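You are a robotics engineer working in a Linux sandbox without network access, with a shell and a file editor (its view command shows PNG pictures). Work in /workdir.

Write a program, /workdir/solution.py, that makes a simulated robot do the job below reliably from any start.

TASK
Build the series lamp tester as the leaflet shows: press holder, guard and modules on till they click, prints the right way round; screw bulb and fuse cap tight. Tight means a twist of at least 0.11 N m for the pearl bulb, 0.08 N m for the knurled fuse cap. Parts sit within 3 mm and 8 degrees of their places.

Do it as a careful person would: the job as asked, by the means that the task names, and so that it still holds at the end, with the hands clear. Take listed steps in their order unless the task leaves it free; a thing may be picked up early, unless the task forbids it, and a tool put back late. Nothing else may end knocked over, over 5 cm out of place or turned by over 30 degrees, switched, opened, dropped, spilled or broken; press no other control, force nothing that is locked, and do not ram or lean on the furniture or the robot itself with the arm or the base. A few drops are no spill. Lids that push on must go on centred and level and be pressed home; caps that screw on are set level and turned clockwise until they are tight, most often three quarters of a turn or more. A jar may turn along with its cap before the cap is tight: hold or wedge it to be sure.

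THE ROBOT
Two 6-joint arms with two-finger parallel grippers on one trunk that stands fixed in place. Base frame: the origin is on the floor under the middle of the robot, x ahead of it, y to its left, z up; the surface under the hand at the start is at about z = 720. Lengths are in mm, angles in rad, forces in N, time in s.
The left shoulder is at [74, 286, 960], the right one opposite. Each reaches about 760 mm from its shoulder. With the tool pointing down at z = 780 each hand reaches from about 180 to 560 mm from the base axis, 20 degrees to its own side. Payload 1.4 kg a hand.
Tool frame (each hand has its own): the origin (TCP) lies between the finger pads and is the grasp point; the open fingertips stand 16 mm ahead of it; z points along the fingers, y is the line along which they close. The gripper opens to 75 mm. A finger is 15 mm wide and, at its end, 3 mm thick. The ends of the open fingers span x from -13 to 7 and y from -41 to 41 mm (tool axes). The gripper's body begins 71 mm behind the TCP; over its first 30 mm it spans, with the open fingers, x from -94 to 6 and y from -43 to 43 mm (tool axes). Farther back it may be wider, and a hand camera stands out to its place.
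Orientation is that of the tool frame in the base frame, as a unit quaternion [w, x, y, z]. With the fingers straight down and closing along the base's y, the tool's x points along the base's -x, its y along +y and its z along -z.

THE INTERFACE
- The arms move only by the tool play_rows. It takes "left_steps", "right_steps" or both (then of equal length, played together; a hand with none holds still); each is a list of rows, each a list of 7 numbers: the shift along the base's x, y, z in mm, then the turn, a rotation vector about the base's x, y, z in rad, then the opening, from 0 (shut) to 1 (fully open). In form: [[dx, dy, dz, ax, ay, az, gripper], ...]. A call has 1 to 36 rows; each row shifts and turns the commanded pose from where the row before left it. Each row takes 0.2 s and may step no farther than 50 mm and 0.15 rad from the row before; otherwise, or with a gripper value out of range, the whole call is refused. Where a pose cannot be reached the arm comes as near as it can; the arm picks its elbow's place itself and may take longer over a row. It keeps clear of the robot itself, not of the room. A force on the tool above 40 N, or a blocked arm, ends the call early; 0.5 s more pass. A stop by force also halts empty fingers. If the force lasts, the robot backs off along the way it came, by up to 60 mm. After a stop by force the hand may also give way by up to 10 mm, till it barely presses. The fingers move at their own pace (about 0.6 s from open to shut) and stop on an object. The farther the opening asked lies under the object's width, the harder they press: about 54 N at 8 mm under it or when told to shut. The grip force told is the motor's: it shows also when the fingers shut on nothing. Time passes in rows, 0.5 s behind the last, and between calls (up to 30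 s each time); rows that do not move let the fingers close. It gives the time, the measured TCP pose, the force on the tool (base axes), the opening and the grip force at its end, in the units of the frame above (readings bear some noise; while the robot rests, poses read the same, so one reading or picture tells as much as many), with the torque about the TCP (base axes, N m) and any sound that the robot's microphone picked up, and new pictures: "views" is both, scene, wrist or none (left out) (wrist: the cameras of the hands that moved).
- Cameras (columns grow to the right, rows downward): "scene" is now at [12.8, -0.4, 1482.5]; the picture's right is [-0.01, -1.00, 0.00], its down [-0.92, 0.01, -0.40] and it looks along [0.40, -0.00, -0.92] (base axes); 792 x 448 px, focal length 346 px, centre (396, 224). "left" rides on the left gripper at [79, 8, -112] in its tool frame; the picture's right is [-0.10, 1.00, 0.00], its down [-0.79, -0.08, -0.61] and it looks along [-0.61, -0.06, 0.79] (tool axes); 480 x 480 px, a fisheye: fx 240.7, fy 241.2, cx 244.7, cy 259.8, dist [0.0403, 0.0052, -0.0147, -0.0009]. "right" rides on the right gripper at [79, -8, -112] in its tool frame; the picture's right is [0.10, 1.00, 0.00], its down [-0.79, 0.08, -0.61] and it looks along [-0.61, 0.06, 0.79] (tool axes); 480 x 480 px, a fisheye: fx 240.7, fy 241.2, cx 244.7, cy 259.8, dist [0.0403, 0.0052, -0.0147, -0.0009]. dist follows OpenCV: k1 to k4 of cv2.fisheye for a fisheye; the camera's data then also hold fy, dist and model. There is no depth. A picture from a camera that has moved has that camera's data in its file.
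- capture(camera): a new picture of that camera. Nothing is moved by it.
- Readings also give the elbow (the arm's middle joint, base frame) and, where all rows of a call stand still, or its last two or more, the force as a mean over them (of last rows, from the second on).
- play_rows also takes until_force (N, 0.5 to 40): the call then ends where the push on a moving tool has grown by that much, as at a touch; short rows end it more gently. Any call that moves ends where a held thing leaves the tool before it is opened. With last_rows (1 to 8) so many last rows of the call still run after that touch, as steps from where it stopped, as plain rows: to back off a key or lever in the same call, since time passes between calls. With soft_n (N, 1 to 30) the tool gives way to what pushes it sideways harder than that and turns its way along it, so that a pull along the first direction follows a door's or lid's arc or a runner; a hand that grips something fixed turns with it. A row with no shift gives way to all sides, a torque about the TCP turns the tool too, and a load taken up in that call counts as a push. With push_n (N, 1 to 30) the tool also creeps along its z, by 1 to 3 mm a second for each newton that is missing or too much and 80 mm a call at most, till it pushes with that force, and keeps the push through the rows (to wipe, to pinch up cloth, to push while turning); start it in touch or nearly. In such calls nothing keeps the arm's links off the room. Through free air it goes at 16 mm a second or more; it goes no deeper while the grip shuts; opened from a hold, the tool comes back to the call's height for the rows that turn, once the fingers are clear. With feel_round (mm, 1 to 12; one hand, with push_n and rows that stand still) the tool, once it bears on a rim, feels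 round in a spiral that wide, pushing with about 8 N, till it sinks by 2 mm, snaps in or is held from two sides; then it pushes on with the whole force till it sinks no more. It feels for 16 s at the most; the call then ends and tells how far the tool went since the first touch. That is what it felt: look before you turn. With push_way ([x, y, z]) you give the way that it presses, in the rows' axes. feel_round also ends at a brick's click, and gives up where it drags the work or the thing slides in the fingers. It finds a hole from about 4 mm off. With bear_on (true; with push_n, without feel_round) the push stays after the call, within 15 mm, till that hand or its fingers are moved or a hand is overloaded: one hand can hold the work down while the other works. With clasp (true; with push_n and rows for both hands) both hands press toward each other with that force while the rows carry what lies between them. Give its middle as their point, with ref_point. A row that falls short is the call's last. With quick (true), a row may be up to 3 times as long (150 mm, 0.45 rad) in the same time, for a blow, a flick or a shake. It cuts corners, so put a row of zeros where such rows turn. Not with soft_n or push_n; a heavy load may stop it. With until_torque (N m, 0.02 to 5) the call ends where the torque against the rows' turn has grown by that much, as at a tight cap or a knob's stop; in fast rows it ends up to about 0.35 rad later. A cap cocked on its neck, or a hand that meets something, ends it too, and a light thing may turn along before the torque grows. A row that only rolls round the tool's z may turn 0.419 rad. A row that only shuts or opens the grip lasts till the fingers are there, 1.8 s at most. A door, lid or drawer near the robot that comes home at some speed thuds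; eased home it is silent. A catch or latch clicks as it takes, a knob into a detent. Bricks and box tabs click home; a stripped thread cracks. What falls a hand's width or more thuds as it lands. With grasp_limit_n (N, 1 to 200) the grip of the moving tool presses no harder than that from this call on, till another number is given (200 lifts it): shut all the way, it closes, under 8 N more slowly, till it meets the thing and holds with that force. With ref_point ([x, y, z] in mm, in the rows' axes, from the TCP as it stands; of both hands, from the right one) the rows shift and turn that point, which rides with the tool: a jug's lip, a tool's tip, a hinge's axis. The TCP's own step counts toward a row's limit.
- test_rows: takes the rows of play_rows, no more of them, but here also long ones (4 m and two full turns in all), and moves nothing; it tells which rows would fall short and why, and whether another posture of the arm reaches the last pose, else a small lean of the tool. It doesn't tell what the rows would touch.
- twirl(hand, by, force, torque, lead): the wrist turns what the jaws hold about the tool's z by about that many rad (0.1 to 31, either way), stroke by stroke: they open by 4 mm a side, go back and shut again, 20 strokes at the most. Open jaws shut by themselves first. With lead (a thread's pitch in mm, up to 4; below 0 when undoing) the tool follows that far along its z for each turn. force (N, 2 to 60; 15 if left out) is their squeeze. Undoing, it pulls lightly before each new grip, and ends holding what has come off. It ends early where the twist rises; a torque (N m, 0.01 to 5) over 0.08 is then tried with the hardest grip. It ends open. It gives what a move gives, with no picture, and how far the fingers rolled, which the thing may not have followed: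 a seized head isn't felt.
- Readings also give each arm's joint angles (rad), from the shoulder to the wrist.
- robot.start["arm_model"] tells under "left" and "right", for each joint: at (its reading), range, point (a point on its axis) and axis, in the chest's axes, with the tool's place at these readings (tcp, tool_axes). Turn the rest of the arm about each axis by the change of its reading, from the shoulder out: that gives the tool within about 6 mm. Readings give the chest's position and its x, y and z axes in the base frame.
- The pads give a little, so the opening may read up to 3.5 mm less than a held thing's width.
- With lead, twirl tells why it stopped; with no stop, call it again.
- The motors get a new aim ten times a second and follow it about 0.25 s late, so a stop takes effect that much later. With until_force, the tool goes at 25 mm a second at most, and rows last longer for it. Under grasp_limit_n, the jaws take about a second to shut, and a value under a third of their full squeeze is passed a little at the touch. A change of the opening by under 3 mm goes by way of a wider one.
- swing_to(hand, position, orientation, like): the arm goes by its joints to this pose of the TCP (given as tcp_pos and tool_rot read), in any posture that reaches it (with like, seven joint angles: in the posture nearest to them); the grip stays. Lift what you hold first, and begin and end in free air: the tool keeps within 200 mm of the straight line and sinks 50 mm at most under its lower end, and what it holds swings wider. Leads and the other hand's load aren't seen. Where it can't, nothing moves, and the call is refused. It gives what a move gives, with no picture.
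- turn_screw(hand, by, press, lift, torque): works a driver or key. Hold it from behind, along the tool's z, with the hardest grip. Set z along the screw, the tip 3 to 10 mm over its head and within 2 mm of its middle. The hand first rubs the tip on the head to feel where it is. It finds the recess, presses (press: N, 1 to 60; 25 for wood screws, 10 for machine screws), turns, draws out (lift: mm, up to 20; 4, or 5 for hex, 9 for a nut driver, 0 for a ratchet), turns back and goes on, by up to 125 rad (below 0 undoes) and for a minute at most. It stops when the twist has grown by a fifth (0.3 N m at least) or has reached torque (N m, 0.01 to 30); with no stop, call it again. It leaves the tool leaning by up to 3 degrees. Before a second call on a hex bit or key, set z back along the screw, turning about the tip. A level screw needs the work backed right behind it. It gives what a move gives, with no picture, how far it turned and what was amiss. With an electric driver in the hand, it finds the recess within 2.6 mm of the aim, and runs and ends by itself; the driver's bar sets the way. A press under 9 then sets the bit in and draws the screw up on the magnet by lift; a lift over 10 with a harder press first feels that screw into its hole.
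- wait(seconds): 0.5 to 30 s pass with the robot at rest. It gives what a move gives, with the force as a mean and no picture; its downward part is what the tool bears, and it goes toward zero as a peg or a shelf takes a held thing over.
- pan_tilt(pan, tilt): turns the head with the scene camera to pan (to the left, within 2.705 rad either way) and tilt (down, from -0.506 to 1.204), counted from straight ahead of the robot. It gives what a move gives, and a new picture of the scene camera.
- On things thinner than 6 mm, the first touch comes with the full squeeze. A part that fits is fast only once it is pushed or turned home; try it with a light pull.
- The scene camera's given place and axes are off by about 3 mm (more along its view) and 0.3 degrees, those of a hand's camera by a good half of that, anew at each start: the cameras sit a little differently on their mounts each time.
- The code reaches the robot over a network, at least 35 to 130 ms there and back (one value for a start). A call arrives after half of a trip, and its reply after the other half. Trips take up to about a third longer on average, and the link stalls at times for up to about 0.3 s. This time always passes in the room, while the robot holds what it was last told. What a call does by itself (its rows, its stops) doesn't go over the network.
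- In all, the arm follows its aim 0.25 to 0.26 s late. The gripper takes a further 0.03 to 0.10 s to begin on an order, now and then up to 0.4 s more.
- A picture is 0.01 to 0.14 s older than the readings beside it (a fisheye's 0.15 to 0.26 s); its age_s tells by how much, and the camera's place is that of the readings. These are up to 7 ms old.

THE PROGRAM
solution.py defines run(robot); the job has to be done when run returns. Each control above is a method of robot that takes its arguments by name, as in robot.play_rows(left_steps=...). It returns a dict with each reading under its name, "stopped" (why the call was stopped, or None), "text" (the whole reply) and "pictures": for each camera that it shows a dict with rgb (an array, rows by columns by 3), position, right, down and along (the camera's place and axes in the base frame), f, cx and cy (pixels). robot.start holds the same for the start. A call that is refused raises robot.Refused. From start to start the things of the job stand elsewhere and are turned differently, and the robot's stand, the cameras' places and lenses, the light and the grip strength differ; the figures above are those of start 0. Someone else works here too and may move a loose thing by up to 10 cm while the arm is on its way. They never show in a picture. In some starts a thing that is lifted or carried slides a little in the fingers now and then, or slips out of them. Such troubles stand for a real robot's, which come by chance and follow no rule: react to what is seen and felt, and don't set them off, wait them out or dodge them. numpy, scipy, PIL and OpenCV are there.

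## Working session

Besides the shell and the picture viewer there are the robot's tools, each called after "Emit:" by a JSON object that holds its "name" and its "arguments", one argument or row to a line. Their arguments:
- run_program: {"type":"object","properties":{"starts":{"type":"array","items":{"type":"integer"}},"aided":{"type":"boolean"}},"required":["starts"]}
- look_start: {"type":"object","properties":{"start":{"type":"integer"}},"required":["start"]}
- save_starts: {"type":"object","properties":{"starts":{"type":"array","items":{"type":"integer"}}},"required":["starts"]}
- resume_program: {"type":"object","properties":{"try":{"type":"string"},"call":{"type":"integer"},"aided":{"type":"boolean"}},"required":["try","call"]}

Start 0 reads:
time_s: 0.0
left_tcp_pos: [269.2, 54.3, 1006.3]
left_tool_rot: [0.004, 0.001, 1.0, 0.001]
left_wrist_force: [-0.5, 0.1, 0.1]
left_ft_torque: [-0.01, -0.02, 0.0]
left_grip_width: 75.1
left_grip_force: 0.0
left_joint angles: [0.775, 0.316, 0.0, 1.353, 1.47, 1.578, 0.771]
left_elbow: [135.4, 229.9, 1208.2]
right_tcp_pos: [238.8, -489.7, 1022.4]
right_tool_rot: [0.001, 0.002, 1.0, -0.002]
right_wrist_force: [-0.7, 0.6, -0.2]
right_ft_torque: [0.01, 0.01, 0.0]
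right_grip_width: 74.8
right_grip_force: 0.2
right_joint angles: [-0.705, 0.087, 0.0, 1.566, 1.485, 1.573, -0.702]
right_elbow: [93.7, -326.2, 1223.5]
chest position: [0.1, -0.1, 959.8]
chest axes: [[1.0, 0.0, 0.0], [0.0, 1.0, 0.0], [0.0, 0.0, 1.0]]
head pan, tilt: [-0.005, 1.161]
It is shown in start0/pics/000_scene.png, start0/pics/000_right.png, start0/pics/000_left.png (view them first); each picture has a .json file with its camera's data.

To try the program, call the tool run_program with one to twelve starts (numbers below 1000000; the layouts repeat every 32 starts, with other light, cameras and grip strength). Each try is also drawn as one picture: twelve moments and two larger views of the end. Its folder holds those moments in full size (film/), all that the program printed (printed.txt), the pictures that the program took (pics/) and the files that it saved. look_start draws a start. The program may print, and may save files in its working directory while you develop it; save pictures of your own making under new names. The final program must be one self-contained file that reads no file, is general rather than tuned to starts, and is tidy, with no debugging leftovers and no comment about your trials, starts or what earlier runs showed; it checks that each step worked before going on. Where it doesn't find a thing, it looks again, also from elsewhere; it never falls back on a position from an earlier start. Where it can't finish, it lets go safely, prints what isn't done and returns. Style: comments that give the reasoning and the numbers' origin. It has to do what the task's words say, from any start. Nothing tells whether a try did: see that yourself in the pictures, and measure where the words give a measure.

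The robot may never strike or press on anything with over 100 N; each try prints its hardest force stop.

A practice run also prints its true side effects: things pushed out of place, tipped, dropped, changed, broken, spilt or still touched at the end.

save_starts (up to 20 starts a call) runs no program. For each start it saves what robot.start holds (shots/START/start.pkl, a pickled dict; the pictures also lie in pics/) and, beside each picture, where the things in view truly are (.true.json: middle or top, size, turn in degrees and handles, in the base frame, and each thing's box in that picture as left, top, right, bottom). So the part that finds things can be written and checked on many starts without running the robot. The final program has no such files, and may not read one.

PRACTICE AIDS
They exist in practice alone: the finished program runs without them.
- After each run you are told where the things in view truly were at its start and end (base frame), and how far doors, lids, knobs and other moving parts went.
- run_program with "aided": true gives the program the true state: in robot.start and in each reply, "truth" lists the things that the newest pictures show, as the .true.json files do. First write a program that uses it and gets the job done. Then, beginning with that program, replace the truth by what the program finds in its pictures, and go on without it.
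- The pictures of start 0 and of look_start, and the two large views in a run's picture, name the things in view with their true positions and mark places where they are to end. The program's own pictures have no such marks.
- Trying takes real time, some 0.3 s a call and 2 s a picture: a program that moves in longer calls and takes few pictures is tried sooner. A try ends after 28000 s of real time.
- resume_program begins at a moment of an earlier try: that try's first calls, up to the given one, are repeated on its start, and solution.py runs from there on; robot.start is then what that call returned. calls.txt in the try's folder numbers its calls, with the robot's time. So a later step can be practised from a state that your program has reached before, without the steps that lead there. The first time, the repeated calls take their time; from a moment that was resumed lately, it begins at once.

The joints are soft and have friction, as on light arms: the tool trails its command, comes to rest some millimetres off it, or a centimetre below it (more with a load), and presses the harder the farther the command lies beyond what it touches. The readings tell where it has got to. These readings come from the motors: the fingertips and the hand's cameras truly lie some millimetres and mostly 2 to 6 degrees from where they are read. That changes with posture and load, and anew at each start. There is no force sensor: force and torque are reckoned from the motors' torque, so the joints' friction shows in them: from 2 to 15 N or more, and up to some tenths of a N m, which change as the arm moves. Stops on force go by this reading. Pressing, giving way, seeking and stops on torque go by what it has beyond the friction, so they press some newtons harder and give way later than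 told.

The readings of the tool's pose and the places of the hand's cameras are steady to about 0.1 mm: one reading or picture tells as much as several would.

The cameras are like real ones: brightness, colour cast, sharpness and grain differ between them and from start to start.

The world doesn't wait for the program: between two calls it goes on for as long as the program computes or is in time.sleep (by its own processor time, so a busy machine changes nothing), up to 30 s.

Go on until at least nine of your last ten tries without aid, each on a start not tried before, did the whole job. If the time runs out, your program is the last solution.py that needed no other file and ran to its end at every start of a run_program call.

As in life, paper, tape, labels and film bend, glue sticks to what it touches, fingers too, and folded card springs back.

```bash
cd /workdir; ls -laR . | head -50; for f in start0/pics/*.json; do echo $f; cat $f; echo; done; nproc; free -g; python3 -c "import cv2, scipy, numpy; print(cv2.__version__, scipy.__version__, numpy.__version__)"; pip list 2>/dev/null
```

```text
.:
total 16
drwxr-xr-x  4 agent agent 4096 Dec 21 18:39 .
drwxr-xr-x 22 root  root  4096 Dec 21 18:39 ..
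drwxr-xr-x  2 agent agent 4096 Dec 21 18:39 pics
drwxr-xr-x  3 agent agent 4096 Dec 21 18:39 start0

./pics:
total 8
drwxr-xr-x 2 agent agent 4096 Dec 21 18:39 .
drwxr-xr-x 4 agent agent 4096 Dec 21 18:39 ..

./start0:
total 12
drwxr-xr-x 3 agent agent 4096 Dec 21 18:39 .
drwxr-xr-x 4 agent agent 4096 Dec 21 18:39 ..
drwxr-xr-x 2 agent agent 4096 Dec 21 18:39 pics

./start0/pics:
total 980
drwxr-xr-x 2 agent agent   4096 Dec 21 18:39 .
drwxr-xr-x 3 agent agent   4096 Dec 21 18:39 ..
-rw-r--r-- 1 agent agent    270 Jan  1  1970 000_left.json
-rw-r--r-- 1 agent agent 265566 Jan  1  1970 000_left.png
-rw-r--r-- 1 agent agent    272 Jan  1  1970 000_right.json
-rw-r--r-- 1 agent agent 251243 Jan  1  1970 000_right.png
-rw-r--r-- 1 agent agent    191 Jan  1  1970 000_scene.json
-rw-r--r-- 1 agent agent 460959 Jan  1  1970 000_scene.png
start0/pics/000_left.json
{"position": [190.0, 61.9, 1117.5], "right": [0.0996, 0.995, 0.0027], "down": [0.7821, -0.08, 0.6181], "along": [0.6152, -0.0594, -0.7861], "f": 240.7, "cx": 244.7, "cy": 259.8, "fy": 241.2, "dist": [0.0403, 0.0052, -0.0147, -0.0009], "model": "fisheye", "age_s": 0.219}
start0/pics/000_right.json
{"position": [159.8, -497.3, 1134.7], "right": [-0.094, 0.9955, -0.0032], "down": [0.7861, 0.0762, 0.6134], "along": [0.611, 0.0552, -0.7897], "f": 240.7, "cx": 244.7, "cy": 259.8, "fy": 241.2, "dist": [0.0403, 0.0052, -0.0147, -0.0009], "model": "fisheye", "age_s": 0.25}
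start0/pics/000_scene.json
{"position": [12.8, -0.4, 1482.5], "right": [-0.0054, -1.0, 0.0], "down": [-0.9168, 0.005, -0.3993], "along": [0.3993, -0.0022, -0.9168], "f": 346.4, "cx": 396.0, "cy": 224.0, "age_s": 0.036}
2
               total        used        free      shared  buff/cache   available
Mem:               3           0           3           0           0           3
Swap:              0           0           0
4.12.0 1.16.1 2.3.5
```

View /workdir/start0/pics/000_scene.png

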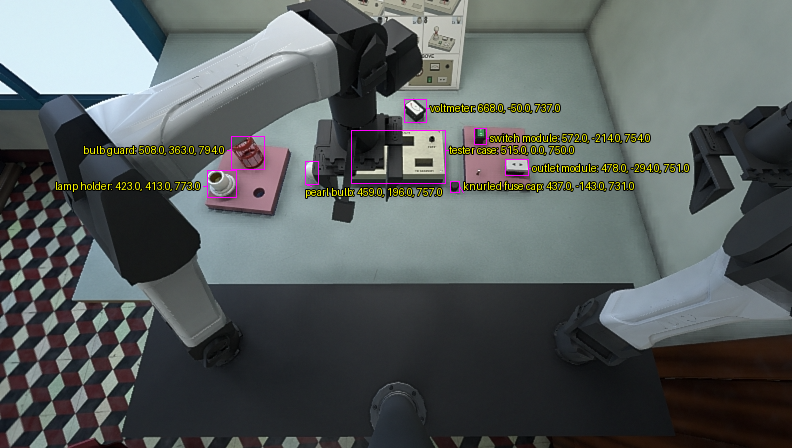

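View /workdir/start0/pics/000_left.png

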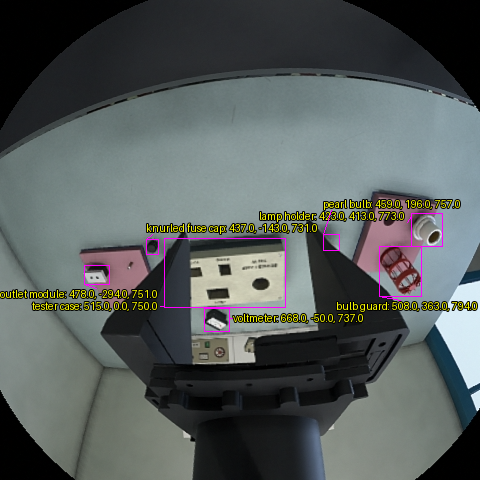

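View /workdir/start0/pics/000_right.png

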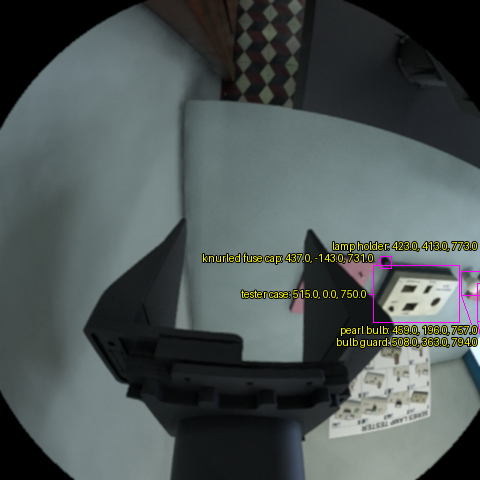

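Emit:
{"name": "save_starts", "arguments": {
  "starts": [0,1,2,3,4,5,6,7,8,9,10,11,12,13,14,15]
}}

```text
shots/0: start.pkl, pics/000_scene.true.json, pics/000_right.true.json, pics/000_left.true.json
shots/1: start.pkl, pics/000_scene.true.json, pics/000_right.true.json, pics/000_left.true.json
shots/2: start.pkl, pics/000_scene.true.json, pics/000_right.true.json, pics/000_left.true.json
shots/3: start.pkl, pics/000_scene.true.json, pics/000_right.true.json, pics/000_left.true.json
shots/4: start.pkl, pics/000_scene.true.json, pics/000_right.true.json, pics/000_left.true.json
shots/5: start.pkl, pics/000_scene.true.json, pics/000_right.true.json, pics/000_left.true.json
shots/6: start.pkl, pics/000_scene.true.json, pics/000_right.true.json, pics/000_left.true.json
shots/7: start.pkl, pics/000_scene.true.json, pics/000_right.true.json, pics/000_left.true.json
shots/8: start.pkl, pics/000_scene.true.json, pics/000_right.true.json, pics/000_left.true.json
shots/9: start.pkl, pics/000_scene.true.json, pics/000_right.true.json, pics/000_left.true.json
shots/10: start.pkl, pics/000_scene.true.json, pics/000_right.true.json, pics/000_left.true.json
shots/11: start.pkl, pics/000_scene.true.json, pics/000_right.true.json, pics/000_left.true.json
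shots/12: start.pkl, pics/000_scene.true.json, pics/000_right.true.json, pics/000_left.true.json
shots/13: start.pkl, pics/000_scene.true.json, pics/000_right.true.json, pics/000_left.true.json
shots/14: start.pkl, pics/000_scene.true.json, pics/000_right.true.json, pics/000_left.true.json
shots/15: start.pkl, pics/000_scene.true.json, pics/000_right.true.json, pics/000_left.true.json
```

Emit:
{"name": "save_starts", "arguments": {
  "starts": [16,17,18,19,20,21,22,23,24,25,26,27,28,29,30,31]
}}

```text
shots/16: start.pkl, pics/000_scene.true.json, pics/000_right.true.json, pics/000_left.true.json
shots/17: start.pkl, pics/000_scene.true.json, pics/000_right.true.json, pics/000_left.true.json
shots/18: start.pkl, pics/000_scene.true.json, pics/000_right.true.json, pics/000_left.true.json
shots/19: start.pkl, pics/000_scene.true.json, pics/000_right.true.json, pics/000_left.true.json
shots/20: start.pkl, pics/000_scene.true.json, pics/000_right.true.json, pics/000_left.true.json
shots/21: start.pkl, pics/000_scene.true.json, pics/000_right.true.json, pics/000_left.true.json
shots/22: start.pkl, pics/000_scene.true.json, pics/000_right.true.json, pics/000_left.true.json
shots/23: start.pkl, pics/000_scene.true.json, pics/000_right.true.json, pics/000_left.true.json
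shots/24: start.pkl, pics/000_scene.true.json, pics/000_right.true.json, pics/000_left.true.json
shots/25: start.pkl, pics/000_scene.true.json, pics/000_right.true.json, pics/000_left.true.json
shots/26: start.pkl, pics/000_scene.true.json, pics/000_right.true.json, pics/000_left.true.json
shots/27: start.pkl, pics/000_scene.true.json, pics/000_right.true.json, pics/000_left.true.json
shots/28: start.pkl, pics/000_scene.true.json, pics/000_right.true.json, pics/000_left.true.json
shots/29: start.pkl, pics/000_scene.true.json, pics/000_right.true.json, pics/000_left.true.json
shots/30: start.pkl, pics/000_scene.true.json, pics/000_right.true.json, pics/000_left.true.json
shots/31: start.pkl, pics/000_scene.true.json, pics/000_right.true.json, pics/000_left.true.json
```

```bash
cd /workdir; ls -R shots/0; cat shots/0/pics/000_scene.true.json; echo; python3 -c "
import pickle
d=pickle.load(open('shots/0/start.pkl','rb'))
for k,v in d.items():
    if k=='pictures':
        for c,p in v.items(): print(c,{a:(b if a!='rgb' else b.shape) for a,b in p.items()})
    else: print(k,repr(v))
"; which gcc g++ cc; python3 --version; python3 -c "import mujoco"; python3 -c "import matplotlib"; python3 -c "import torch"; python3 -c "import sklearn"; python3 -c "import numba"
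```

```text
shots/0:
pics
start.pkl

shots/0/pics:
000_left.json
000_left.png
000_left.true.json
000_right.json
000_right.png
000_right.true.json
000_scene.json
000_scene.png
000_scene.true.json
{"time_s": 0.0, "things": [{"name": "voltmeter", "centre": [668.0, -50.0, 737.0], "size": [50.0, 36.0, 34.0], "yaw": 41.0, "tilt": 0, "foot_top_z": [720.0, 754.0], "box": [404, 99, 426, 122]}, {"name": "switch module", "centre": [572.0, -214.0, 754.0], "size": [26.0, 32.0, 35.0], "yaw": -93.0, "tilt": 0, "foot_top_z": [736.0, 771.0], "box": [474, 128, 486, 144]}, {"name": "outlet module", "centre": [478.0, -294.0, 751.0], "size": [50.0, 29.0, 31.0], "yaw": -93.0, "tilt": 0, "foot_top_z": [736.0, 767.0], "box": [505, 159, 528, 175]}, {"name": "knurled fuse cap", "centre": [437.0, -143.0, 731.0], "size": [22.0, 22.0, 22.0], "yaw": 81.0, "tilt": 0, "foot_top_z": [720.0, 741.0], "box": [450, 181, 459, 192]}, {"name": "lamp holder", "centre": [423.0, 413.0, 773.0], "size": [58.0, 58.0, 58.0], "yaw": -97.0, "tilt": 0, "foot_top_z": [744.0, 802.0], "box": [207, 170, 236, 197]}, {"name": "pearl bulb", "centre": [459.0, 196.0, 757.0], "size": [44.0, 44.0, 74.0], "yaw": -4.0, "tilt": 0, "foot_top_z": [720.0, 794.0], "box": [305, 161, 318, 184]}, {"name": "bulb guard", "centre": [508.0, 363.0, 794.0], "size": [56.0, 53.0, 101.0], "yaw": -97.0, "tilt": 0, "foot_top_z": [744.0, 845.0], "box": [231, 136, 264, 169]}, {"name": "tester case", "centre": [515.0, 0.0, 750.0], "size": [230.0, 130.0, 60.0], "yaw": -90.0, "tilt": 0, "foot_top_z": [720.0, 780.0], "box": [351, 130, 445, 183]}]}
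stopped None
text 'time_s: 0.0\nleft_tcp_pos: [269.2, 54.3, 1006.3]\nleft_tool_rot: [0.004, 0.001, 1.0, 0.001]\nleft_wrist_force: [-0.5, 0.1, 0.1]\nleft_ft_torque: [-0.01, -0.02, 0.0]\nleft_grip_width: 75.1\nleft_grip_force: 0.0\nleft_joint angles: [0.775, 0.316, 0.0, 1.353, 1.47, 1.578, 0.771]\nleft_elbow: [135.4, 229.9, 1208.2]\nright_tcp_pos: [238.8, -489.7, 1022.4]\nright_tool_rot: [0.001, 0.002, 1.0, -0.002]\nright_wrist_force: [-0.7, 0.6, -0.2]\nright_ft_torque: [0.01, 0.01, 0.0]\nright_grip_width: 74.8\nright_grip_force: 0.2\nright_joint angles: [-0.705, 0.087, 0.0, 1.566, 1.485, 1.573, -0.702]\nright_elbow: [93.7, -326.2, 1223.5]\nchest position: [0.1, -0.1, 959.8]\nchest axes: [[1.0, 0.0, 0.0], [0.0, 1.0, 0.0], [0.0, 0.0, 1.0]]\nhead pan, tilt: [-0.005, 1.161]'
time_s 0.0
left_tcp_pos [269.2, 54.3, 1006.3]
left_tool_rot [0.004, 0.001, 1.0, 0.001]
left_wrist_force [-0.5, 0.1, 0.1]
left_ft_torque [-0.01, -0.02, 0.0]
left_grip_width 75.1
left_grip_force 0.0
left_joint angles [0.775, 0.316, 0.0, 1.353, 1.47, 1.578, 0.771]
left_elbow [135.4, 229.9, 1208.2]
right_tcp_pos [238.8, -489.7, 1022.4]
right_tool_rot [0.001, 0.002, 1.0, -0.002]
right_wrist_force [-0.7, 0.6, -0.2]
right_ft_torque [0.01, 0.01, 0.0]
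right_grip_width 74.8
right_grip_force 0.2
right_joint angles [-0.705, 0.087, 0.0, 1.566, 1.485, 1.573, -0.702]
right_elbow [93.7, -326.2, 1223.5]
chest position [0.1, -0.1, 959.8]
chest axes [[1.0, 0.0, 0.0], [0.0, 1.0, 0.0], [0.0, 0.0, 1.0]]
head pan, tilt [-0.005, 1.161]
scene {'position': array([ 1.2800e+01, -4.0000e-01,  1.4825e+03]), 'right': array([-0.0054, -1.    ,  0.    ]), 'down': array([-0.9168,  0.005 , -0.3993]), 'along': array([ 0.3993, -0.0022, -0.9168]), 'f': 346.4, 'cx': 396.0, 'cy': 224.0, 'age_s': 0.036, 'rgb': (448, 792, 3)}
right {'position': array([ 159.8, -497.3, 1134.7]), 'right': array([-0.094 ,  0.9955, -0.0032]), 'down': array([0.7861, 0.0762, 0.6134]), 'along': array([ 0.611 ,  0.0552, -0.7897]), 'f': 240.7, 'cx': 244.7, 'cy': 259.8, 'fy': 241.2, 'dist': array([ 0.0403,  0.0052, -0.0147, -0.0009]), 'model': 'fisheye', 'age_s': 0.25, 'rgb': (480, 480, 3)}
left {'position': array([ 190. ,   61.9, 1117.5]), 'right': array([0.0996, 0.995 , 0.0027]), 'down': array([ 0.7821, -0.08  ,  0.6181]), 'along': array([ 0.6152, -0.0594, -0.7861]), 'f': 240.7, 'cx': 244.7, 'cy': 259.8, 'fy': 241.2, 'dist': array([ 0.0403,  0.0052, -0.0147, -0.0009]), 'model': 'fisheye', 'age_s': 0.219, 'rgb': (480, 480, 3)}
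arm_model {'left': {'at': [0.77423, 0.3159, 0.0, 1.35228, 1.46887, 1.57743, 0.77231], 'range': [[-2.58309, 3.01942], [-1.53589, 2.05949], [0.0, 0.0], [0.03491, 3.05433], [-1.53589, 1.53589], [0.03491, 3.10669], [-2.05949, 2.05949]], 'point': [[60.0, 300.0, -40.9], [74.3, 286.0, 0.0], [74.3, 286.0, 0.0], [132.9, 228.7, 250.9], [311.4, 54.1, 286.8], [339.9, 26.3, 213.0], [312.0, 54.0, 177.5]], 'axis': [[0.0, 0.0, -1.0], [0.6991, 0.715, 0.0], [0.0, 0.0, 0.0], [0.6991, 0.715, 0.0], [0.6991, 0.715, 0.0], [0.715, -0.6991, 0.0045], [-0.0078, -0.0016, 1.0]], 'slides': [False, False, False, False, False, False, False], 'tcp': [269.0, 54.2, 46.2], 'tool_axes': [[-1.0, 0.0019, -0.0078], [0.0019, 1.0, 0.0016], [0.0078, 0.0016, -1.0]]}, 'right': {'at': [-0.70511, 0.08674, 0.0, 1.56539, 1.48562, 1.57219, -0.70197], 'range': [[-2.58309, 3.01942], [-1.53589, 2.05949], [0.0, 0.0], [0.03491, 3.05433], [-1.53589, 1.53589], [0.03491, 3.10669], [-2.05949, 2.05949]], 'point': [[60.0, -300.0, -40.9], [75.2, -312.9, 0.0], [75.2, -312.9, 0.0], [92.7, -327.8, 263.0], [282.3, -489.2, 302.9], [312.6, -515.0, 229.1], [282.6, -489.5, 193.6]], 'axis': [[0.0, 0.0, 1.0], [0.6481, 0.7615, 0.0], [0.0, 0.0, 0.0], [0.6481, 0.7615, 0.0], [0.6481, 0.7615, 0.0], [-0.7615, 0.6481, -0.0039], [0.002, -0.0036, -1.0]], 'slides': [False, False, False, False, False, False, False], 'tcp': [238.9, -489.8, 62.5], 'tool_axes': [[-1.0, 0.0031, -0.002], [0.0031, 1.0, -0.0036], [0.002, -0.0036, -1.0]]}}
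Python 3.13.15which: no gcc in (/usr/local/sbin:/usr/local/bin:/usr/sbin:/usr/bin:/sbin:/bin)
which: no g++ in (/usr/local/sbin:/usr/local/bin:/usr/sbin:/usr/bin:/sbin:/bin)
which: no cc in (/usr/local/sbin:/usr/local/bin:/usr/sbin:/usr/bin:/sbin:/bin)
Traceback (most recent call last):
  File "<string>", line 1, in <module>
    import matplotlib
ModuleNotFoundError: No module named 'matplotlib'
Traceback (most recent call last):
  File "<string>", line 1, in <module>
    import torch
ModuleNotFoundError: No module named 'torch'
Traceback (most recent call last):
  File "<string>", line 1, in <module>
    import sklearn
ModuleNotFoundError: No module named 'sklearn'
Traceback (most recent call last):
  File "<string>", line 1, in <module>
    import numba
ModuleNotFoundError: No module named 'numba'
```

```bash
cd /workdir; mkdir -p v; python3 -c "
import cv2, numpy as np
for k in range(4):
    ims=[cv2.imread(f'shots/{i}/pics/000_scene.png') for i in range(8*k,8*k+8)]
    rows=[np.hstack(ims[2*j:2*j+2]) for j in range(4)]
    cv2.imwrite(f'v/m{k}.png',np.vstack(rows))
"
```

```text
(no output)
```

View /workdir/v/m0.png

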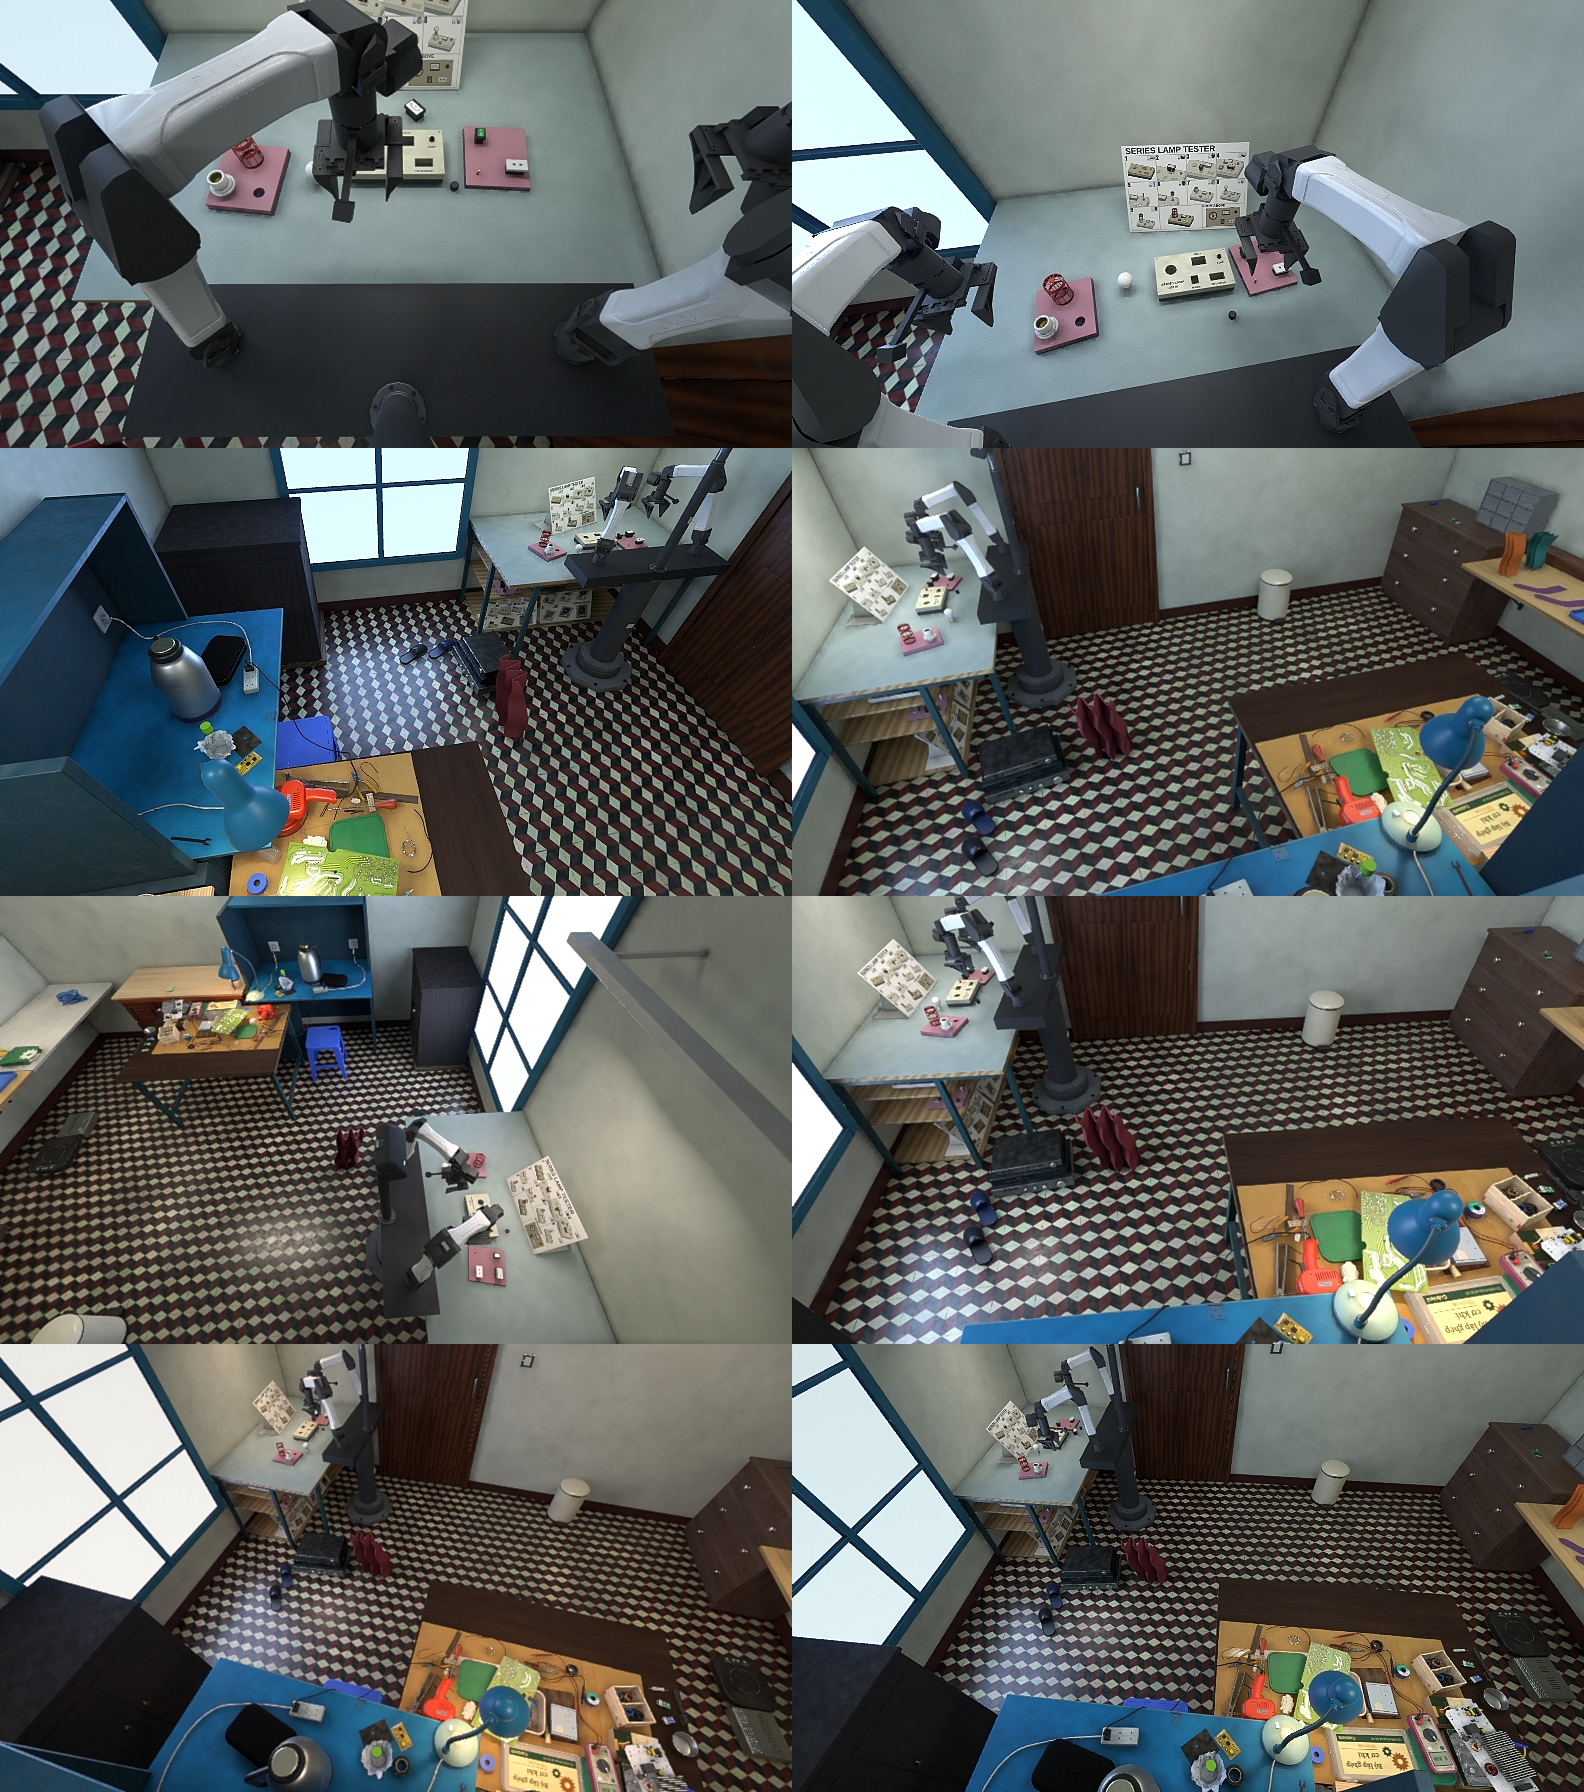

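```bash
cd /workdir; cat > lay.py <<'E'
import pickle, json, numpy as np
for i in range(32):
    d=pickle.load(open(f'shots/{i}/start.pkl','rb'))
    p=d['pictures']['scene']
    T={}
    for c in ('scene','left','right'):
        for t in json.load(open(f'shots/{i}/pics/000_{c}.true.json'))['things']: T[t['name']]=t
    print(i,'cam',p['position'].round(0),p['f'],p['rgb'].shape[:2],d.get('head pan, tilt'),'L',d['left_tcp_pos'],'R',d['right_tcp_pos'], 'chest',d['chest position'], d['pictures']['left']['f'])
    print('   ','; '.join(f"{n.split()[-1] if 'module' not in n else n.split()[0]} {[int(v) for v in t['centre']]} {int(t['yaw'])}" + (f" tilt{t['tilt']}" if t['tilt'] else '') for n,t in sorted(T.items())))
E
python3 lay.py
```

```text
0 cam [  13.   -0. 1482.] 346.4 (448, 792) [-0.005, 1.161] L [269.2, 54.3, 1006.3] R [238.8, -489.7, 1022.4] chest [0.1, -0.1, 959.8] 240.7
    guard [508, 363, 794] -97; cap [437, -143, 731] 81; holder [423, 413, 773] -97; outlet [478, -294, 751] -93; bulb [459, 196, 757] -4; switch [572, -214, 754] -93; case [515, 0, 750] -90; voltmeter [668, -50, 737] 41
1 cam [  31.  -12. 1503.] 275.8 (448, 792) [-0.161, 0.862] L [305.3, 389.0, 955.8] R [314.0, -237.9, 990.5] chest [0.3, -0.2, 960.1] 240.7
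    fuse [409, -284, 739] -84; guard [454, 290, 794] -82; cap [322, -188, 731] -133; holder [359, 316, 773] -82; pad [409, 283, 732] -82; module [473, -328, 728] -84; outlet [432, -372, 751] -84; bulb [464, 106, 757] -117; switch [512, -278, 754] -84; case [465, -100, 750] -90; voltmeter [526, -357, 753] -84
2 cam [-1663.  1744.  2062.] 389.7 (448, 792) None L [301.2, 142.0, 989.2] R [345.5, -188.7, 957.5] chest [0.1, -0.0, 960.0] 240.7
    fuse [379, -138, 739] -84; guard [465, 416, 794] -70; cap [336, -44, 731] -116; holder [367, 423, 773] -70; pad [423, 401, 732] -70; module [442, -181, 728] -84; outlet [402, -226, 751] -84; bulb [354, 233, 757] -175; switch [482, -131, 754] -84; case [465, 50, 750] -90; voltmeter [496, -210, 753] -84
3 cam [-329. 2560. 2026.] 449.0 (448, 792) None L [320.7, 87.5, 958.1] R [370.5, -236.5, 957.2] chest [-0.1, 0.1, 960.0] 240.7
    fuse [403, -174, 739] -105; guard [510, 407, 794] -72; cap [346, -97, 731] 41; holder [412, 418, 773] -72; pad [467, 393, 732] -72; leaflet [760, -81, 853] -98; module [447, -237, 728] -105; outlet [393, -264, 751] -105; bulb [343, 219, 757] 132; switch [502, -205, 754] -105; case [465, 0, 750] -90; voltmeter [486, -284, 753] -105
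4 cam [ -24. -471. 2347.] 290.6 (448, 792) None L [253.8, 99.8, 999.4] R [305.7, -133.1, 957.8] chest [0.0, 0.2, 960.0] 240.7
    guard [522, 313, 794] -95; cap [594, -85, 731] -177; holder [436, 362, 773] -95; pad [477, 318, 732] -95; module [443, -241, 728] -102; outlet [391, -271, 751] -102; bulb [312, 295, 757] -99; switch [496, -206, 754] -102; case [465, 0, 750] -90; voltmeter [485, -285, 753] -102
5 cam [-625. 2446. 2063.] 452.8 (448, 792) None L [319.5, 103.1, 957.6] R [337.8, -198.4, 957.4] chest [-0.1, -0.2, 959.9] 240.7
    fuse [408, -221, 739] -103; guard [528, 262, 794] -104; cap [371, 26, 731] 44; holder [450, 323, 773] -104; pad [484, 273, 732] -104; module [454, -283, 728] -103; outlet [401, -312, 751] -103; bulb [574, 77, 757] 100; switch [508, -248, 754] -103; case [465, -50, 750] -90; voltmeter [495, -328, 753] -103
6 cam [-922. 2317. 2218.] 324.1 (448, 792) None L [322.8, 90.3, 957.3] R [348.4, -184.6, 957.4] chest [-0.2, 0.1, 959.9] 240.7
    fuse [432, -196, 739] -89; guard [549, 361, 794] -93; cap [401, -95, 731] -90; holder [461, 406, 773] -93; pad [504, 363, 732] -93; module [491, -245, 728] -89; outlet [447, -286, 751] -89; bulb [399, 236, 757] -93; switch [535, -199, 754] -89; case [515, 0, 750] -90; voltmeter [542, -279, 753] -89
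7 cam [-767. 2339. 2159.] 333.7 (448, 792) None L [288.7, 428.7, 955.3] R [335.7, -206.9, 956.9] chest [-0.0, -0.2, 960.0] 240.7
    fuse [462, -200, 739] -90; guard [582, 418, 794] -76; cap [379, -203, 731] 167; holder [486, 435, 773] -76; pad [539, 407, 732] -76; module [520, -250, 728] -90; outlet [475, -290, 751] -90; bulb [598, 177, 757] -56; switch [565, -205, 754] -90; case [515, 0, 750] -90; voltmeter [402, -128, 737] 109
8 cam [-1352.  2196.  1695.] 380.3 (448, 792) None L [306.9, 380.1, 955.4] R [304.2, -249.6, 956.8] chest [-0.0, -0.2, 960.0] 240.7
    fuse [389, -323, 739] -89; guard [421, 203, 794] -123; cap [597, -237, 731] 70; holder [368, 286, 773] -123; pad [383, 228, 732] -123; module [448, -372, 728] -89; outlet [404, -413, 751] -89; bulb [609, 58, 757] 90; switch [492, -326, 754] -89; case [465, -150, 750] -90; voltmeter [331, -242, 737] 177
9 cam [  10.  -24. 1484.] 273.6 (448, 792) [-0.407, 1.131] L [271.5, -14.7, 958.8] R [231.6, -317.6, 955.7] chest [-0.1, 0.1, 960.0] 240.7
    guard [561, 174, 794] -78; cap [465, -342, 731] -28; holder [464, 194, 773] -78; pad [517, 165, 732] -78; outlet [565, -472, 751] -100; bulb [382, -142, 757] 79; switch [669, -404, 754] -100; case [615, -200, 750] -90; voltmeter [659, -484, 753] -100
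10 cam [  11.   11. 1482.] 286.0 (448, 792) [0.195, 1.175] L [358.1, 168.8, 957.6] R [257.4, -470.1, 956.2] chest [0.0, -0.1, 959.9] 240.7
    fuse [456, -209, 739] -88; guard [576, 312, 794] -82; cap [377, 24, 731] 35; holder [481, 339, 773] -82; pad [531, 306, 732] -82; module [516, -257, 728] -88; outlet [368, -263, 735] -44; bulb [383, 297, 757] -27; switch [559, -211, 754] -88; case [515, 0, 750] -90; voltmeter [567, -291, 753] -88
11 cam [-769. 2398. 2068.] 340.2 (448, 792) None L [307.6, 128.3, 957.4] R [267.7, -461.4, 1002.1] chest [0.1, 0.2, 959.9] 240.7
    guard [621, 345, 794] -91; cap [458, 55, 731] -134; holder [531, 386, 773] -91; pad [576, 345, 732] -91; outlet [510, -270, 751] -90; bulb [424, 352, 757] -167; case [565, 0, 750] -90; voltmeter [414, -238, 737] 18
12 cam [-558. 2512. 1964.] 493.0 (448, 792) None L [268.5, 48.2, 957.8] R [342.0, -243.4, 980.6] chest [-0.1, 0.0, 960.0] 240.7
    fuse [399, -226, 739] -89; guard [526, 258, 794] -92; cap [354, -128, 731] 70; holder [437, 300, 773] -92; pad [481, 259, 732] -92; module [458, -275, 728] -89; outlet [414, -315, 751] -89; bulb [336, 219, 757] 41; switch [502, -229, 754] -89; case [465, -50, 750] -90; voltmeter [508, -309, 753] -89
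13 cam [  27.   -7. 1496.] 299.7 (448, 792) [-0.093, 0.948] L [306.9, 383.0, 983.3] R [194.5, -523.6, 956.9] chest [-0.1, 0.0, 960.1] 240.7
    guard [574, 242, 794] -73; cap [378, -248, 731] -19; holder [477, 253, 773] -73; pad [531, 228, 732] -73; module [524, -331, 728] -96; outlet [475, -367, 751] -96; bulb [645, -47, 757] -175; switch [573, -291, 754] -96; voltmeter [643, -130, 737] 93
14 cam [-486. 2420. 2208.] 447.9 (448, 792) None L [272.0, 451.9, 954.3] R [346.6, -186.6, 957.3] chest [-0.1, 0.2, 960.0] 240.7
    fuse [385, -183, 739] -93; guard [411, 393, 794] -94; cap [578, 36, 731] 86; holder [324, 439, 773] -94; pad [366, 396, 732] -94; module [440, -236, 728] -93; outlet [393, -273, 751] -93; bulb [340, 210, 757] 160; switch [487, -193, 754] -93; case [465, 0, 750] -90; voltmeter [327, -81, 737] 69
15 cam [-910. 2246. 2134.] 295.9 (448, 792) None L [318.2, 105.0, 957.2] R [248.2, -480.4, 1013.2] chest [-0.0, 0.2, 959.9] 240.7
    guard [621, 329, 794] -93; cap [455, 43, 731] -94; holder [533, 374, 773] -93; pad [576, 332, 732] -93; outlet [524, -334, 751] -104; bulb [428, 290, 757] 12; switch [632, -273, 754] -104; case [565, -50, 750] -90; voltmeter [439, -119, 737] 48
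16 cam [-1408.  2300.  1657.] 440.8 (448, 792) None L [301.1, 398.7, 955.6] R [313.3, -239.5, 981.6] chest [0.0, 0.1, 960.1] 240.7
    fuse [400, -309, 739] -90; guard [491, 301, 794] -98; cap [586, -130, 731] 109; holder [407, 353, 773] -98; pad [446, 307, 732] -98; module [458, -359, 728] -90; outlet [318, -323, 735] -35; bulb [608, 84, 757] 116; switch [503, -314, 754] -90; case [465, -100, 750] -90; voltmeter [508, -394, 753] -90
17 cam [-1230.  -346.  2296.] 401.8 (448, 792) None L [304.3, 140.2, 1014.6] R [257.4, -471.9, 979.8] chest [-0.1, 0.1, 960.0] 240.7
    fuse [393, -192, 739] -81; guard [497, 388, 794] -93; holder [409, 433, 773] -93; pad [452, 391, 732] -93; module [458, -232, 728] -81; outlet [420, -279, 751] -81; bulb [486, 229, 757] -139; switch [495, -180, 754] -81; case [465, 0, 750] -90; voltmeter [513, -259, 753] -81
18 cam [-1053.  2523.  1616.] 480.7 (448, 792) None L [283.4, 433.2, 983.0] R [337.7, -200.1, 956.9] chest [-0.1, -0.0, 959.9] 240.7
    fuse [462, -200, 739] -90; guard [549, 384, 794] -107; cap [394, -180, 731] -34; holder [475, 449, 773] -107; pad [506, 398, 732] -107; module [520, -250, 728] -90; outlet [475, -290, 751] -90; bulb [486, 248, 757] -3; switch [565, -205, 754] -90; case [515, 0, 750] -90; voltmeter [396, -44, 737] -137
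19 cam [-1362.  2610.  2126.] 440.7 (448, 792) None L [357.1, 171.6, 956.9] R [321.2, -89.2, 957.9] chest [-0.1, 0.1, 960.0] 240.7
    fuse [439, -134, 739] -112; guard [503, 426, 794] -84; cap [570, 98, 731] 36; holder [410, 457, 773] -84; pad [458, 421, 732] -84; leaflet [770, 63, 853] -83; module [475, -202, 728] -112; outlet [418, -222, 751] -112; bulb [436, 284, 757] -120; switch [533, -177, 754] -112; case [465, 50, 750] -90; voltmeter [317, -114, 737] 81
20 cam [-464. 2526. 2124.] 475.9 (448, 792) None L [288.2, 427.0, 956.5] R [367.0, -242.8, 957.7] chest [0.1, -0.0, 959.9] 240.7
    fuse [407, -197, 739] -89; guard [492, 393, 794] -81; cap [324, -157, 731] -142; holder [397, 418, 773] -81; pad [448, 386, 732] -81; module [465, -246, 728] -89; outlet [421, -287, 751] -89; bulb [545, 162, 757] 112; switch [510, -201, 754] -89; case [465, 0, 750] -90; voltmeter [573, -71, 737] 137
21 cam [-1051.  2622.  1584.] 615.4 (448, 792) None L [342.9, 192.4, 957.1] R [308.3, -130.7, 957.8] chest [-0.1, -0.0, 960.1] 240.7
    fuse [389, -119, 739] -97; guard [433, 465, 794] -63; cap [369, 123, 731] 10; holder [335, 460, 773] -63; pad [393, 445, 732] -63; module [440, -175, 728] -97; outlet [391, -209, 751] -97; bulb [453, 274, 757] -115; switch [490, -136, 754] -97; case [465, 50, 750] -90; voltmeter [620, -6, 737] -63
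22 cam [-1536.   -40.  2323.] 394.3 (448, 792) None L [262.9, 461.1, 1011.7] R [263.9, -463.3, 955.8] chest [0.1, -0.0, 959.9] 240.7
    fuse [403, -154, 739] -78; guard [433, 410, 794] -114; cap [571, 1, 731] 46; holder [367, 484, 773] -114; pad [392, 429, 732] -114; module [470, -191, 728] -78; outlet [324, -224, 735] -107; bulb [358, 235, 757] -150; switch [504, -138, 754] -78; voltmeter [526, -215, 753] -78
23 cam [-1482.  2248.  1764.] 579.3 (448, 792) None L [296.6, 407.0, 996.1] R [354.8, -235.9, 957.2] chest [0.1, 0.0, 959.9] 240.7
    fuse [416, -216, 739] -90; guard [518, 340, 794] -106; cap [335, -206, 731] -62; holder [443, 404, 773] -106; pad [475, 353, 732] -106; module [474, -266, 728] -90; outlet [429, -306, 751] -90; bulb [486, 123, 757] -4; switch [519, -221, 754] -90; case [465, -50, 750] -90; voltmeter [524, -301, 753] -90
24 cam [-1441.   -52.  2181.] 416.5 (448, 792) None L [310.3, 120.8, 957.8] R [293.0, -158.0, 1017.5] chest [0.1, -0.3, 960.0] 240.7
    guard [463, 397, 794] -76; cap [348, -38, 731] -37; holder [366, 414, 773] -76; pad [419, 386, 732] -76; leaflet [710, 92, 853] -97; module [470, -228, 728] -92; outlet [318, -248, 735] 2; bulb [256, 192, 757] -115; switch [517, -185, 754] -92; case [465, 0, 750] -90; voltmeter [329, -108, 737] 54
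25 cam [-479. 2298. 2282.] 417.0 (448, 792) None L [271.4, 35.8, 957.6] R [361.8, -321.4, 957.3] chest [0.0, -0.0, 959.9] 240.7
    guard [435, 226, 794] -92; cap [465, -268, 747] -87; holder [346, 268, 773] -92; pad [390, 227, 732] -92; module [478, -302, 728] -87; outlet [435, -344, 751] -87; bulb [580, 131, 757] 51; switch [521, -256, 754] -87; case [465, -50, 750] -90; voltmeter [335, -171, 737] -155
26 cam [-822. 2356. 2233.] 326.0 (448, 792) None L [322.4, 83.0, 958.4] R [304.5, -134.3, 957.2] chest [0.1, 0.2, 960.2] 240.7
    fuse [392, -151, 739] -99; guard [522, 439, 794] -60; cap [580, -25, 731] 159; holder [424, 429, 773] -60; pad [483, 417, 732] -60; module [441, -209, 728] -99; outlet [391, -242, 751] -99; bulb [612, 85, 757] -68; switch [493, -172, 754] -99; case [465, 50, 750] -90; voltmeter [485, -252, 753] -99
27 cam [  29.  -18. 1502.] 276.4 (448, 792) [-0.237, 0.867] L [299.4, 400.3, 955.8] R [207.4, -508.8, 1010.6] chest [0.2, 0.0, 960.0] 240.7
    fuse [464, -280, 739] -96; guard [486, 251, 794] -106; cap [664, -136, 731] 113; holder [411, 315, 773] -106; pad [443, 264, 732] -106; module [516, -336, 728] -96; outlet [467, -371, 751] -96; bulb [645, -11, 757] 63; switch [566, -296, 754] -96; voltmeter [367, -241, 737] 5
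28 cam [-1162.  2459.  1660.] 415.1 (448, 792) None L [270.5, 41.5, 957.8] R [317.4, -232.9, 990.7] chest [-0.1, -0.2, 960.1] 240.7
    guard [545, 349, 794] -94; cap [401, -145, 731] 35; holder [458, 396, 773] -94; module [520, -250, 728] -90; outlet [475, -290, 751] -90; bulb [483, 157, 757] 172; switch [565, -205, 754] -90; case [515, 0, 750] -90; voltmeter [570, -285, 753] -90
29 cam [-1583.  2123.  1702.] 449.3 (448, 792) None L [288.5, 427.4, 954.0] R [344.5, -277.0, 957.4] chest [0.2, 0.2, 959.9] 240.7
    fuse [453, -249, 739] -86; guard [470, 339, 794] -97; cap [621, -47, 731] 134; holder [385, 389, 773] -97; pad [425, 344, 732] -97; module [514, -296, 728] -86; outlet [471, -338, 751] -86; bulb [629, 103, 757] 79; switch [556, -248, 754] -86; case [515, -50, 750] -90; voltmeter [566, -327, 753] -86
30 cam [  14.   18. 1486.] 285.1 (448, 792) [0.295, 1.11] L [297.3, 403.1, 955.0] R [290.1, -266.8, 992.8] chest [-0.2, 0.2, 960.0] 240.7
    fuse [418, -234, 739] -92; guard [522, 316, 794] -123; cap [349, -208, 731] 21; holder [469, 399, 773] -123; pad [485, 341, 732] -123; module [475, -286, 728] -92; outlet [429, -325, 751] -92; bulb [500, 121, 757] -31; switch [521, -243, 754] -92; case [465, -50, 750] -90; voltmeter [610, -44, 737] -174
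31 cam [-1242.  2451.  1739.] 484.2 (448, 792) None L [302.5, 146.0, 1023.5] R [295.6, -152.0, 1026.1] chest [0.1, -0.1, 960.0] 240.7
    guard [445, 421, 794] -81; cap [357, -40, 731] 7; holder [350, 446, 773] -81; pad [400, 414, 732] -81; module [478, -211, 728] -105; outlet [424, -238, 751] -105; bulb [563, 248, 757] -165; switch [533, -179, 754] -105; case [465, 50, 750] -90; voltmeter [517, -258, 753] -105
```

```bash
cd /workdir; python3 -c "
import cv2, numpy as np
im=cv2.imread('shots/1/pics/000_scene.png')[130:370,230:520]
cv2.imwrite('v/a.png',cv2.resize(im,None,fx=4,fy=4,interpolation=cv2.INTER_CUBIC))
"; cat shots/3/pics/000_scene.true.json; cat shots/25/pics/*.true.json | grep -o '{"name": "knurled[^}]*}'; cat shots/10/pics/*.true.json | grep -o '{"name": "outlet[^}]*}'
```

```text
{"time_s": 0.0, "things": [{"name": "beige fuse", "centre": [403.0, -174.0, 739.0], "size": [6.0, 6.0, 32.0], "yaw": -105.0, "tilt": 0, "foot_top_z": [723.0, 755.0]}, {"name": "voltmeter", "centre": [486.0, -284.0, 753.0], "size": [50.0, 36.0, 34.0], "yaw": -105.0, "tilt": 0, "foot_top_z": [736.0, 770.0], "box": [138, 125, 148, 134]}, {"name": "switch module", "centre": [502.0, -205.0, 754.0], "size": [26.0, 32.0, 35.0], "yaw": -105.0, "tilt": 0, "foot_top_z": [736.0, 771.0], "box": [134, 133, 142, 139]}, {"name": "outlet module", "centre": [393.0, -264.0, 751.0], "size": [50.0, 29.0, 31.0], "yaw": -105.0, "tilt": 0, "foot_top_z": [736.0, 767.0], "box": [155, 125, 163, 133]}, {"name": "knurled fuse cap", "centre": [346.0, -97.0, 731.0], "size": [22.0, 22.0, 22.0], "yaw": 41.0, "tilt": 0, "foot_top_z": [720.0, 741.0]}, {"name": "lamp holder", "centre": [412.0, 418.0, 773.0], "size": [58.0, 58.0, 58.0], "yaw": -72.0, "tilt": 0, "foot_top_z": [744.0, 802.0], "box": [131, 180, 144,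 193]}, {"name": "pearl bulb", "centre": [343.0, 219.0, 757.0], "size": [44.0, 44.0, 74.0], "yaw": 132.0, "tilt": 0, "foot_top_z": [720.0, 794.0], "box": [152, 161, 162, 173]}, {"name": "bulb guard", "centre": [510.0, 407.0, 794.0], "size": [56.0, 53.0, 101.0], "yaw": -72.0, "tilt": 0, "foot_top_z": [744.0, 845.0], "box": [105, 175, 124, 197]}, {"name": "module pad", "centre": [447.0, -237.0, 728.0], "size": [164.0, 184.0, 16.0], "yaw": -105.0, "tilt": 0, "foot_top_z": [720.0, 736.0], "box": [130, 129, 171, 143]}, {"name": "tester case", "centre": [465.0, 0.0, 750.0], "size": [230.0, 130.0, 60.0], "yaw": -90.0, "tilt": 0, "foot_top_z": [720.0, 780.0], "box": [123, 138, 156, 168]}, {"name": "lamp parts pad", "centre": [467.0, 393.0, 732.0], "size": [164.0, 184.0, 24.0], "yaw": -72.0, "tilt": 0, "foot_top_z": [720.0, 744.0], "box": [106, 178, 152, 209]}, {"name": "lamp tester leaflet", "centre": [760.0, -81.0, 853.0], "size": [420.0, 193.0, 265.0], "yaw": -98.0, "tilt": 0, "foot_top_z": [720.0, 985.0], "box": [38, 99, 118, 178]}]}{"name": "knurled fuse cap", "centre": [465.0, -268.0, 747.0], "size": [22.0, 22.0, 22.0], "yaw": -87.0, "tilt": 0, "foot_top_z": [736.0, 757.0], "box": [99, 261, 112, 275]}
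{"name": "knurled fuse cap", "centre": [465.0, -268.0, 747.0], "size": [22.0, 22.0, 22.0], "yaw": -87.0, "tilt": 0, "foot_top_z": [736.0, 757.0], "box": [264, 223, 279, 241]}
{"name": "knurled fuse cap", "centre": [465.0, -268.0, 747.0], "size": [22.0, 22.0, 22.0], "yaw": -87.0, "tilt": 0, "foot_top_z": [736.0, 757.0]}
{"name": "outlet module", "centre": [368.0, -263.0, 735.0], "size": [50.0, 29.0, 31.0], "yaw": -44.0, "tilt": 0, "foot_top_z": [720.0, 751.0], "box": [6, 197, 27, 231]}
{"name": "outlet module", "centre": [368.0, -263.0, 735.0], "size": [50.0, 29.0, 31.0], "yaw": -44.0, "tilt": 0, "foot_top_z": [720.0, 751.0], "box": [345, 223, 379, 256]}
{"name": "outlet module", "centre": [368.0, -263.0, 735.0], "size": [50.0, 29.0, 31.0], "yaw": -44.0, "tilt": 0, "foot_top_z": [720.0, 751.0], "box": [506, 218, 528, 237]}
```

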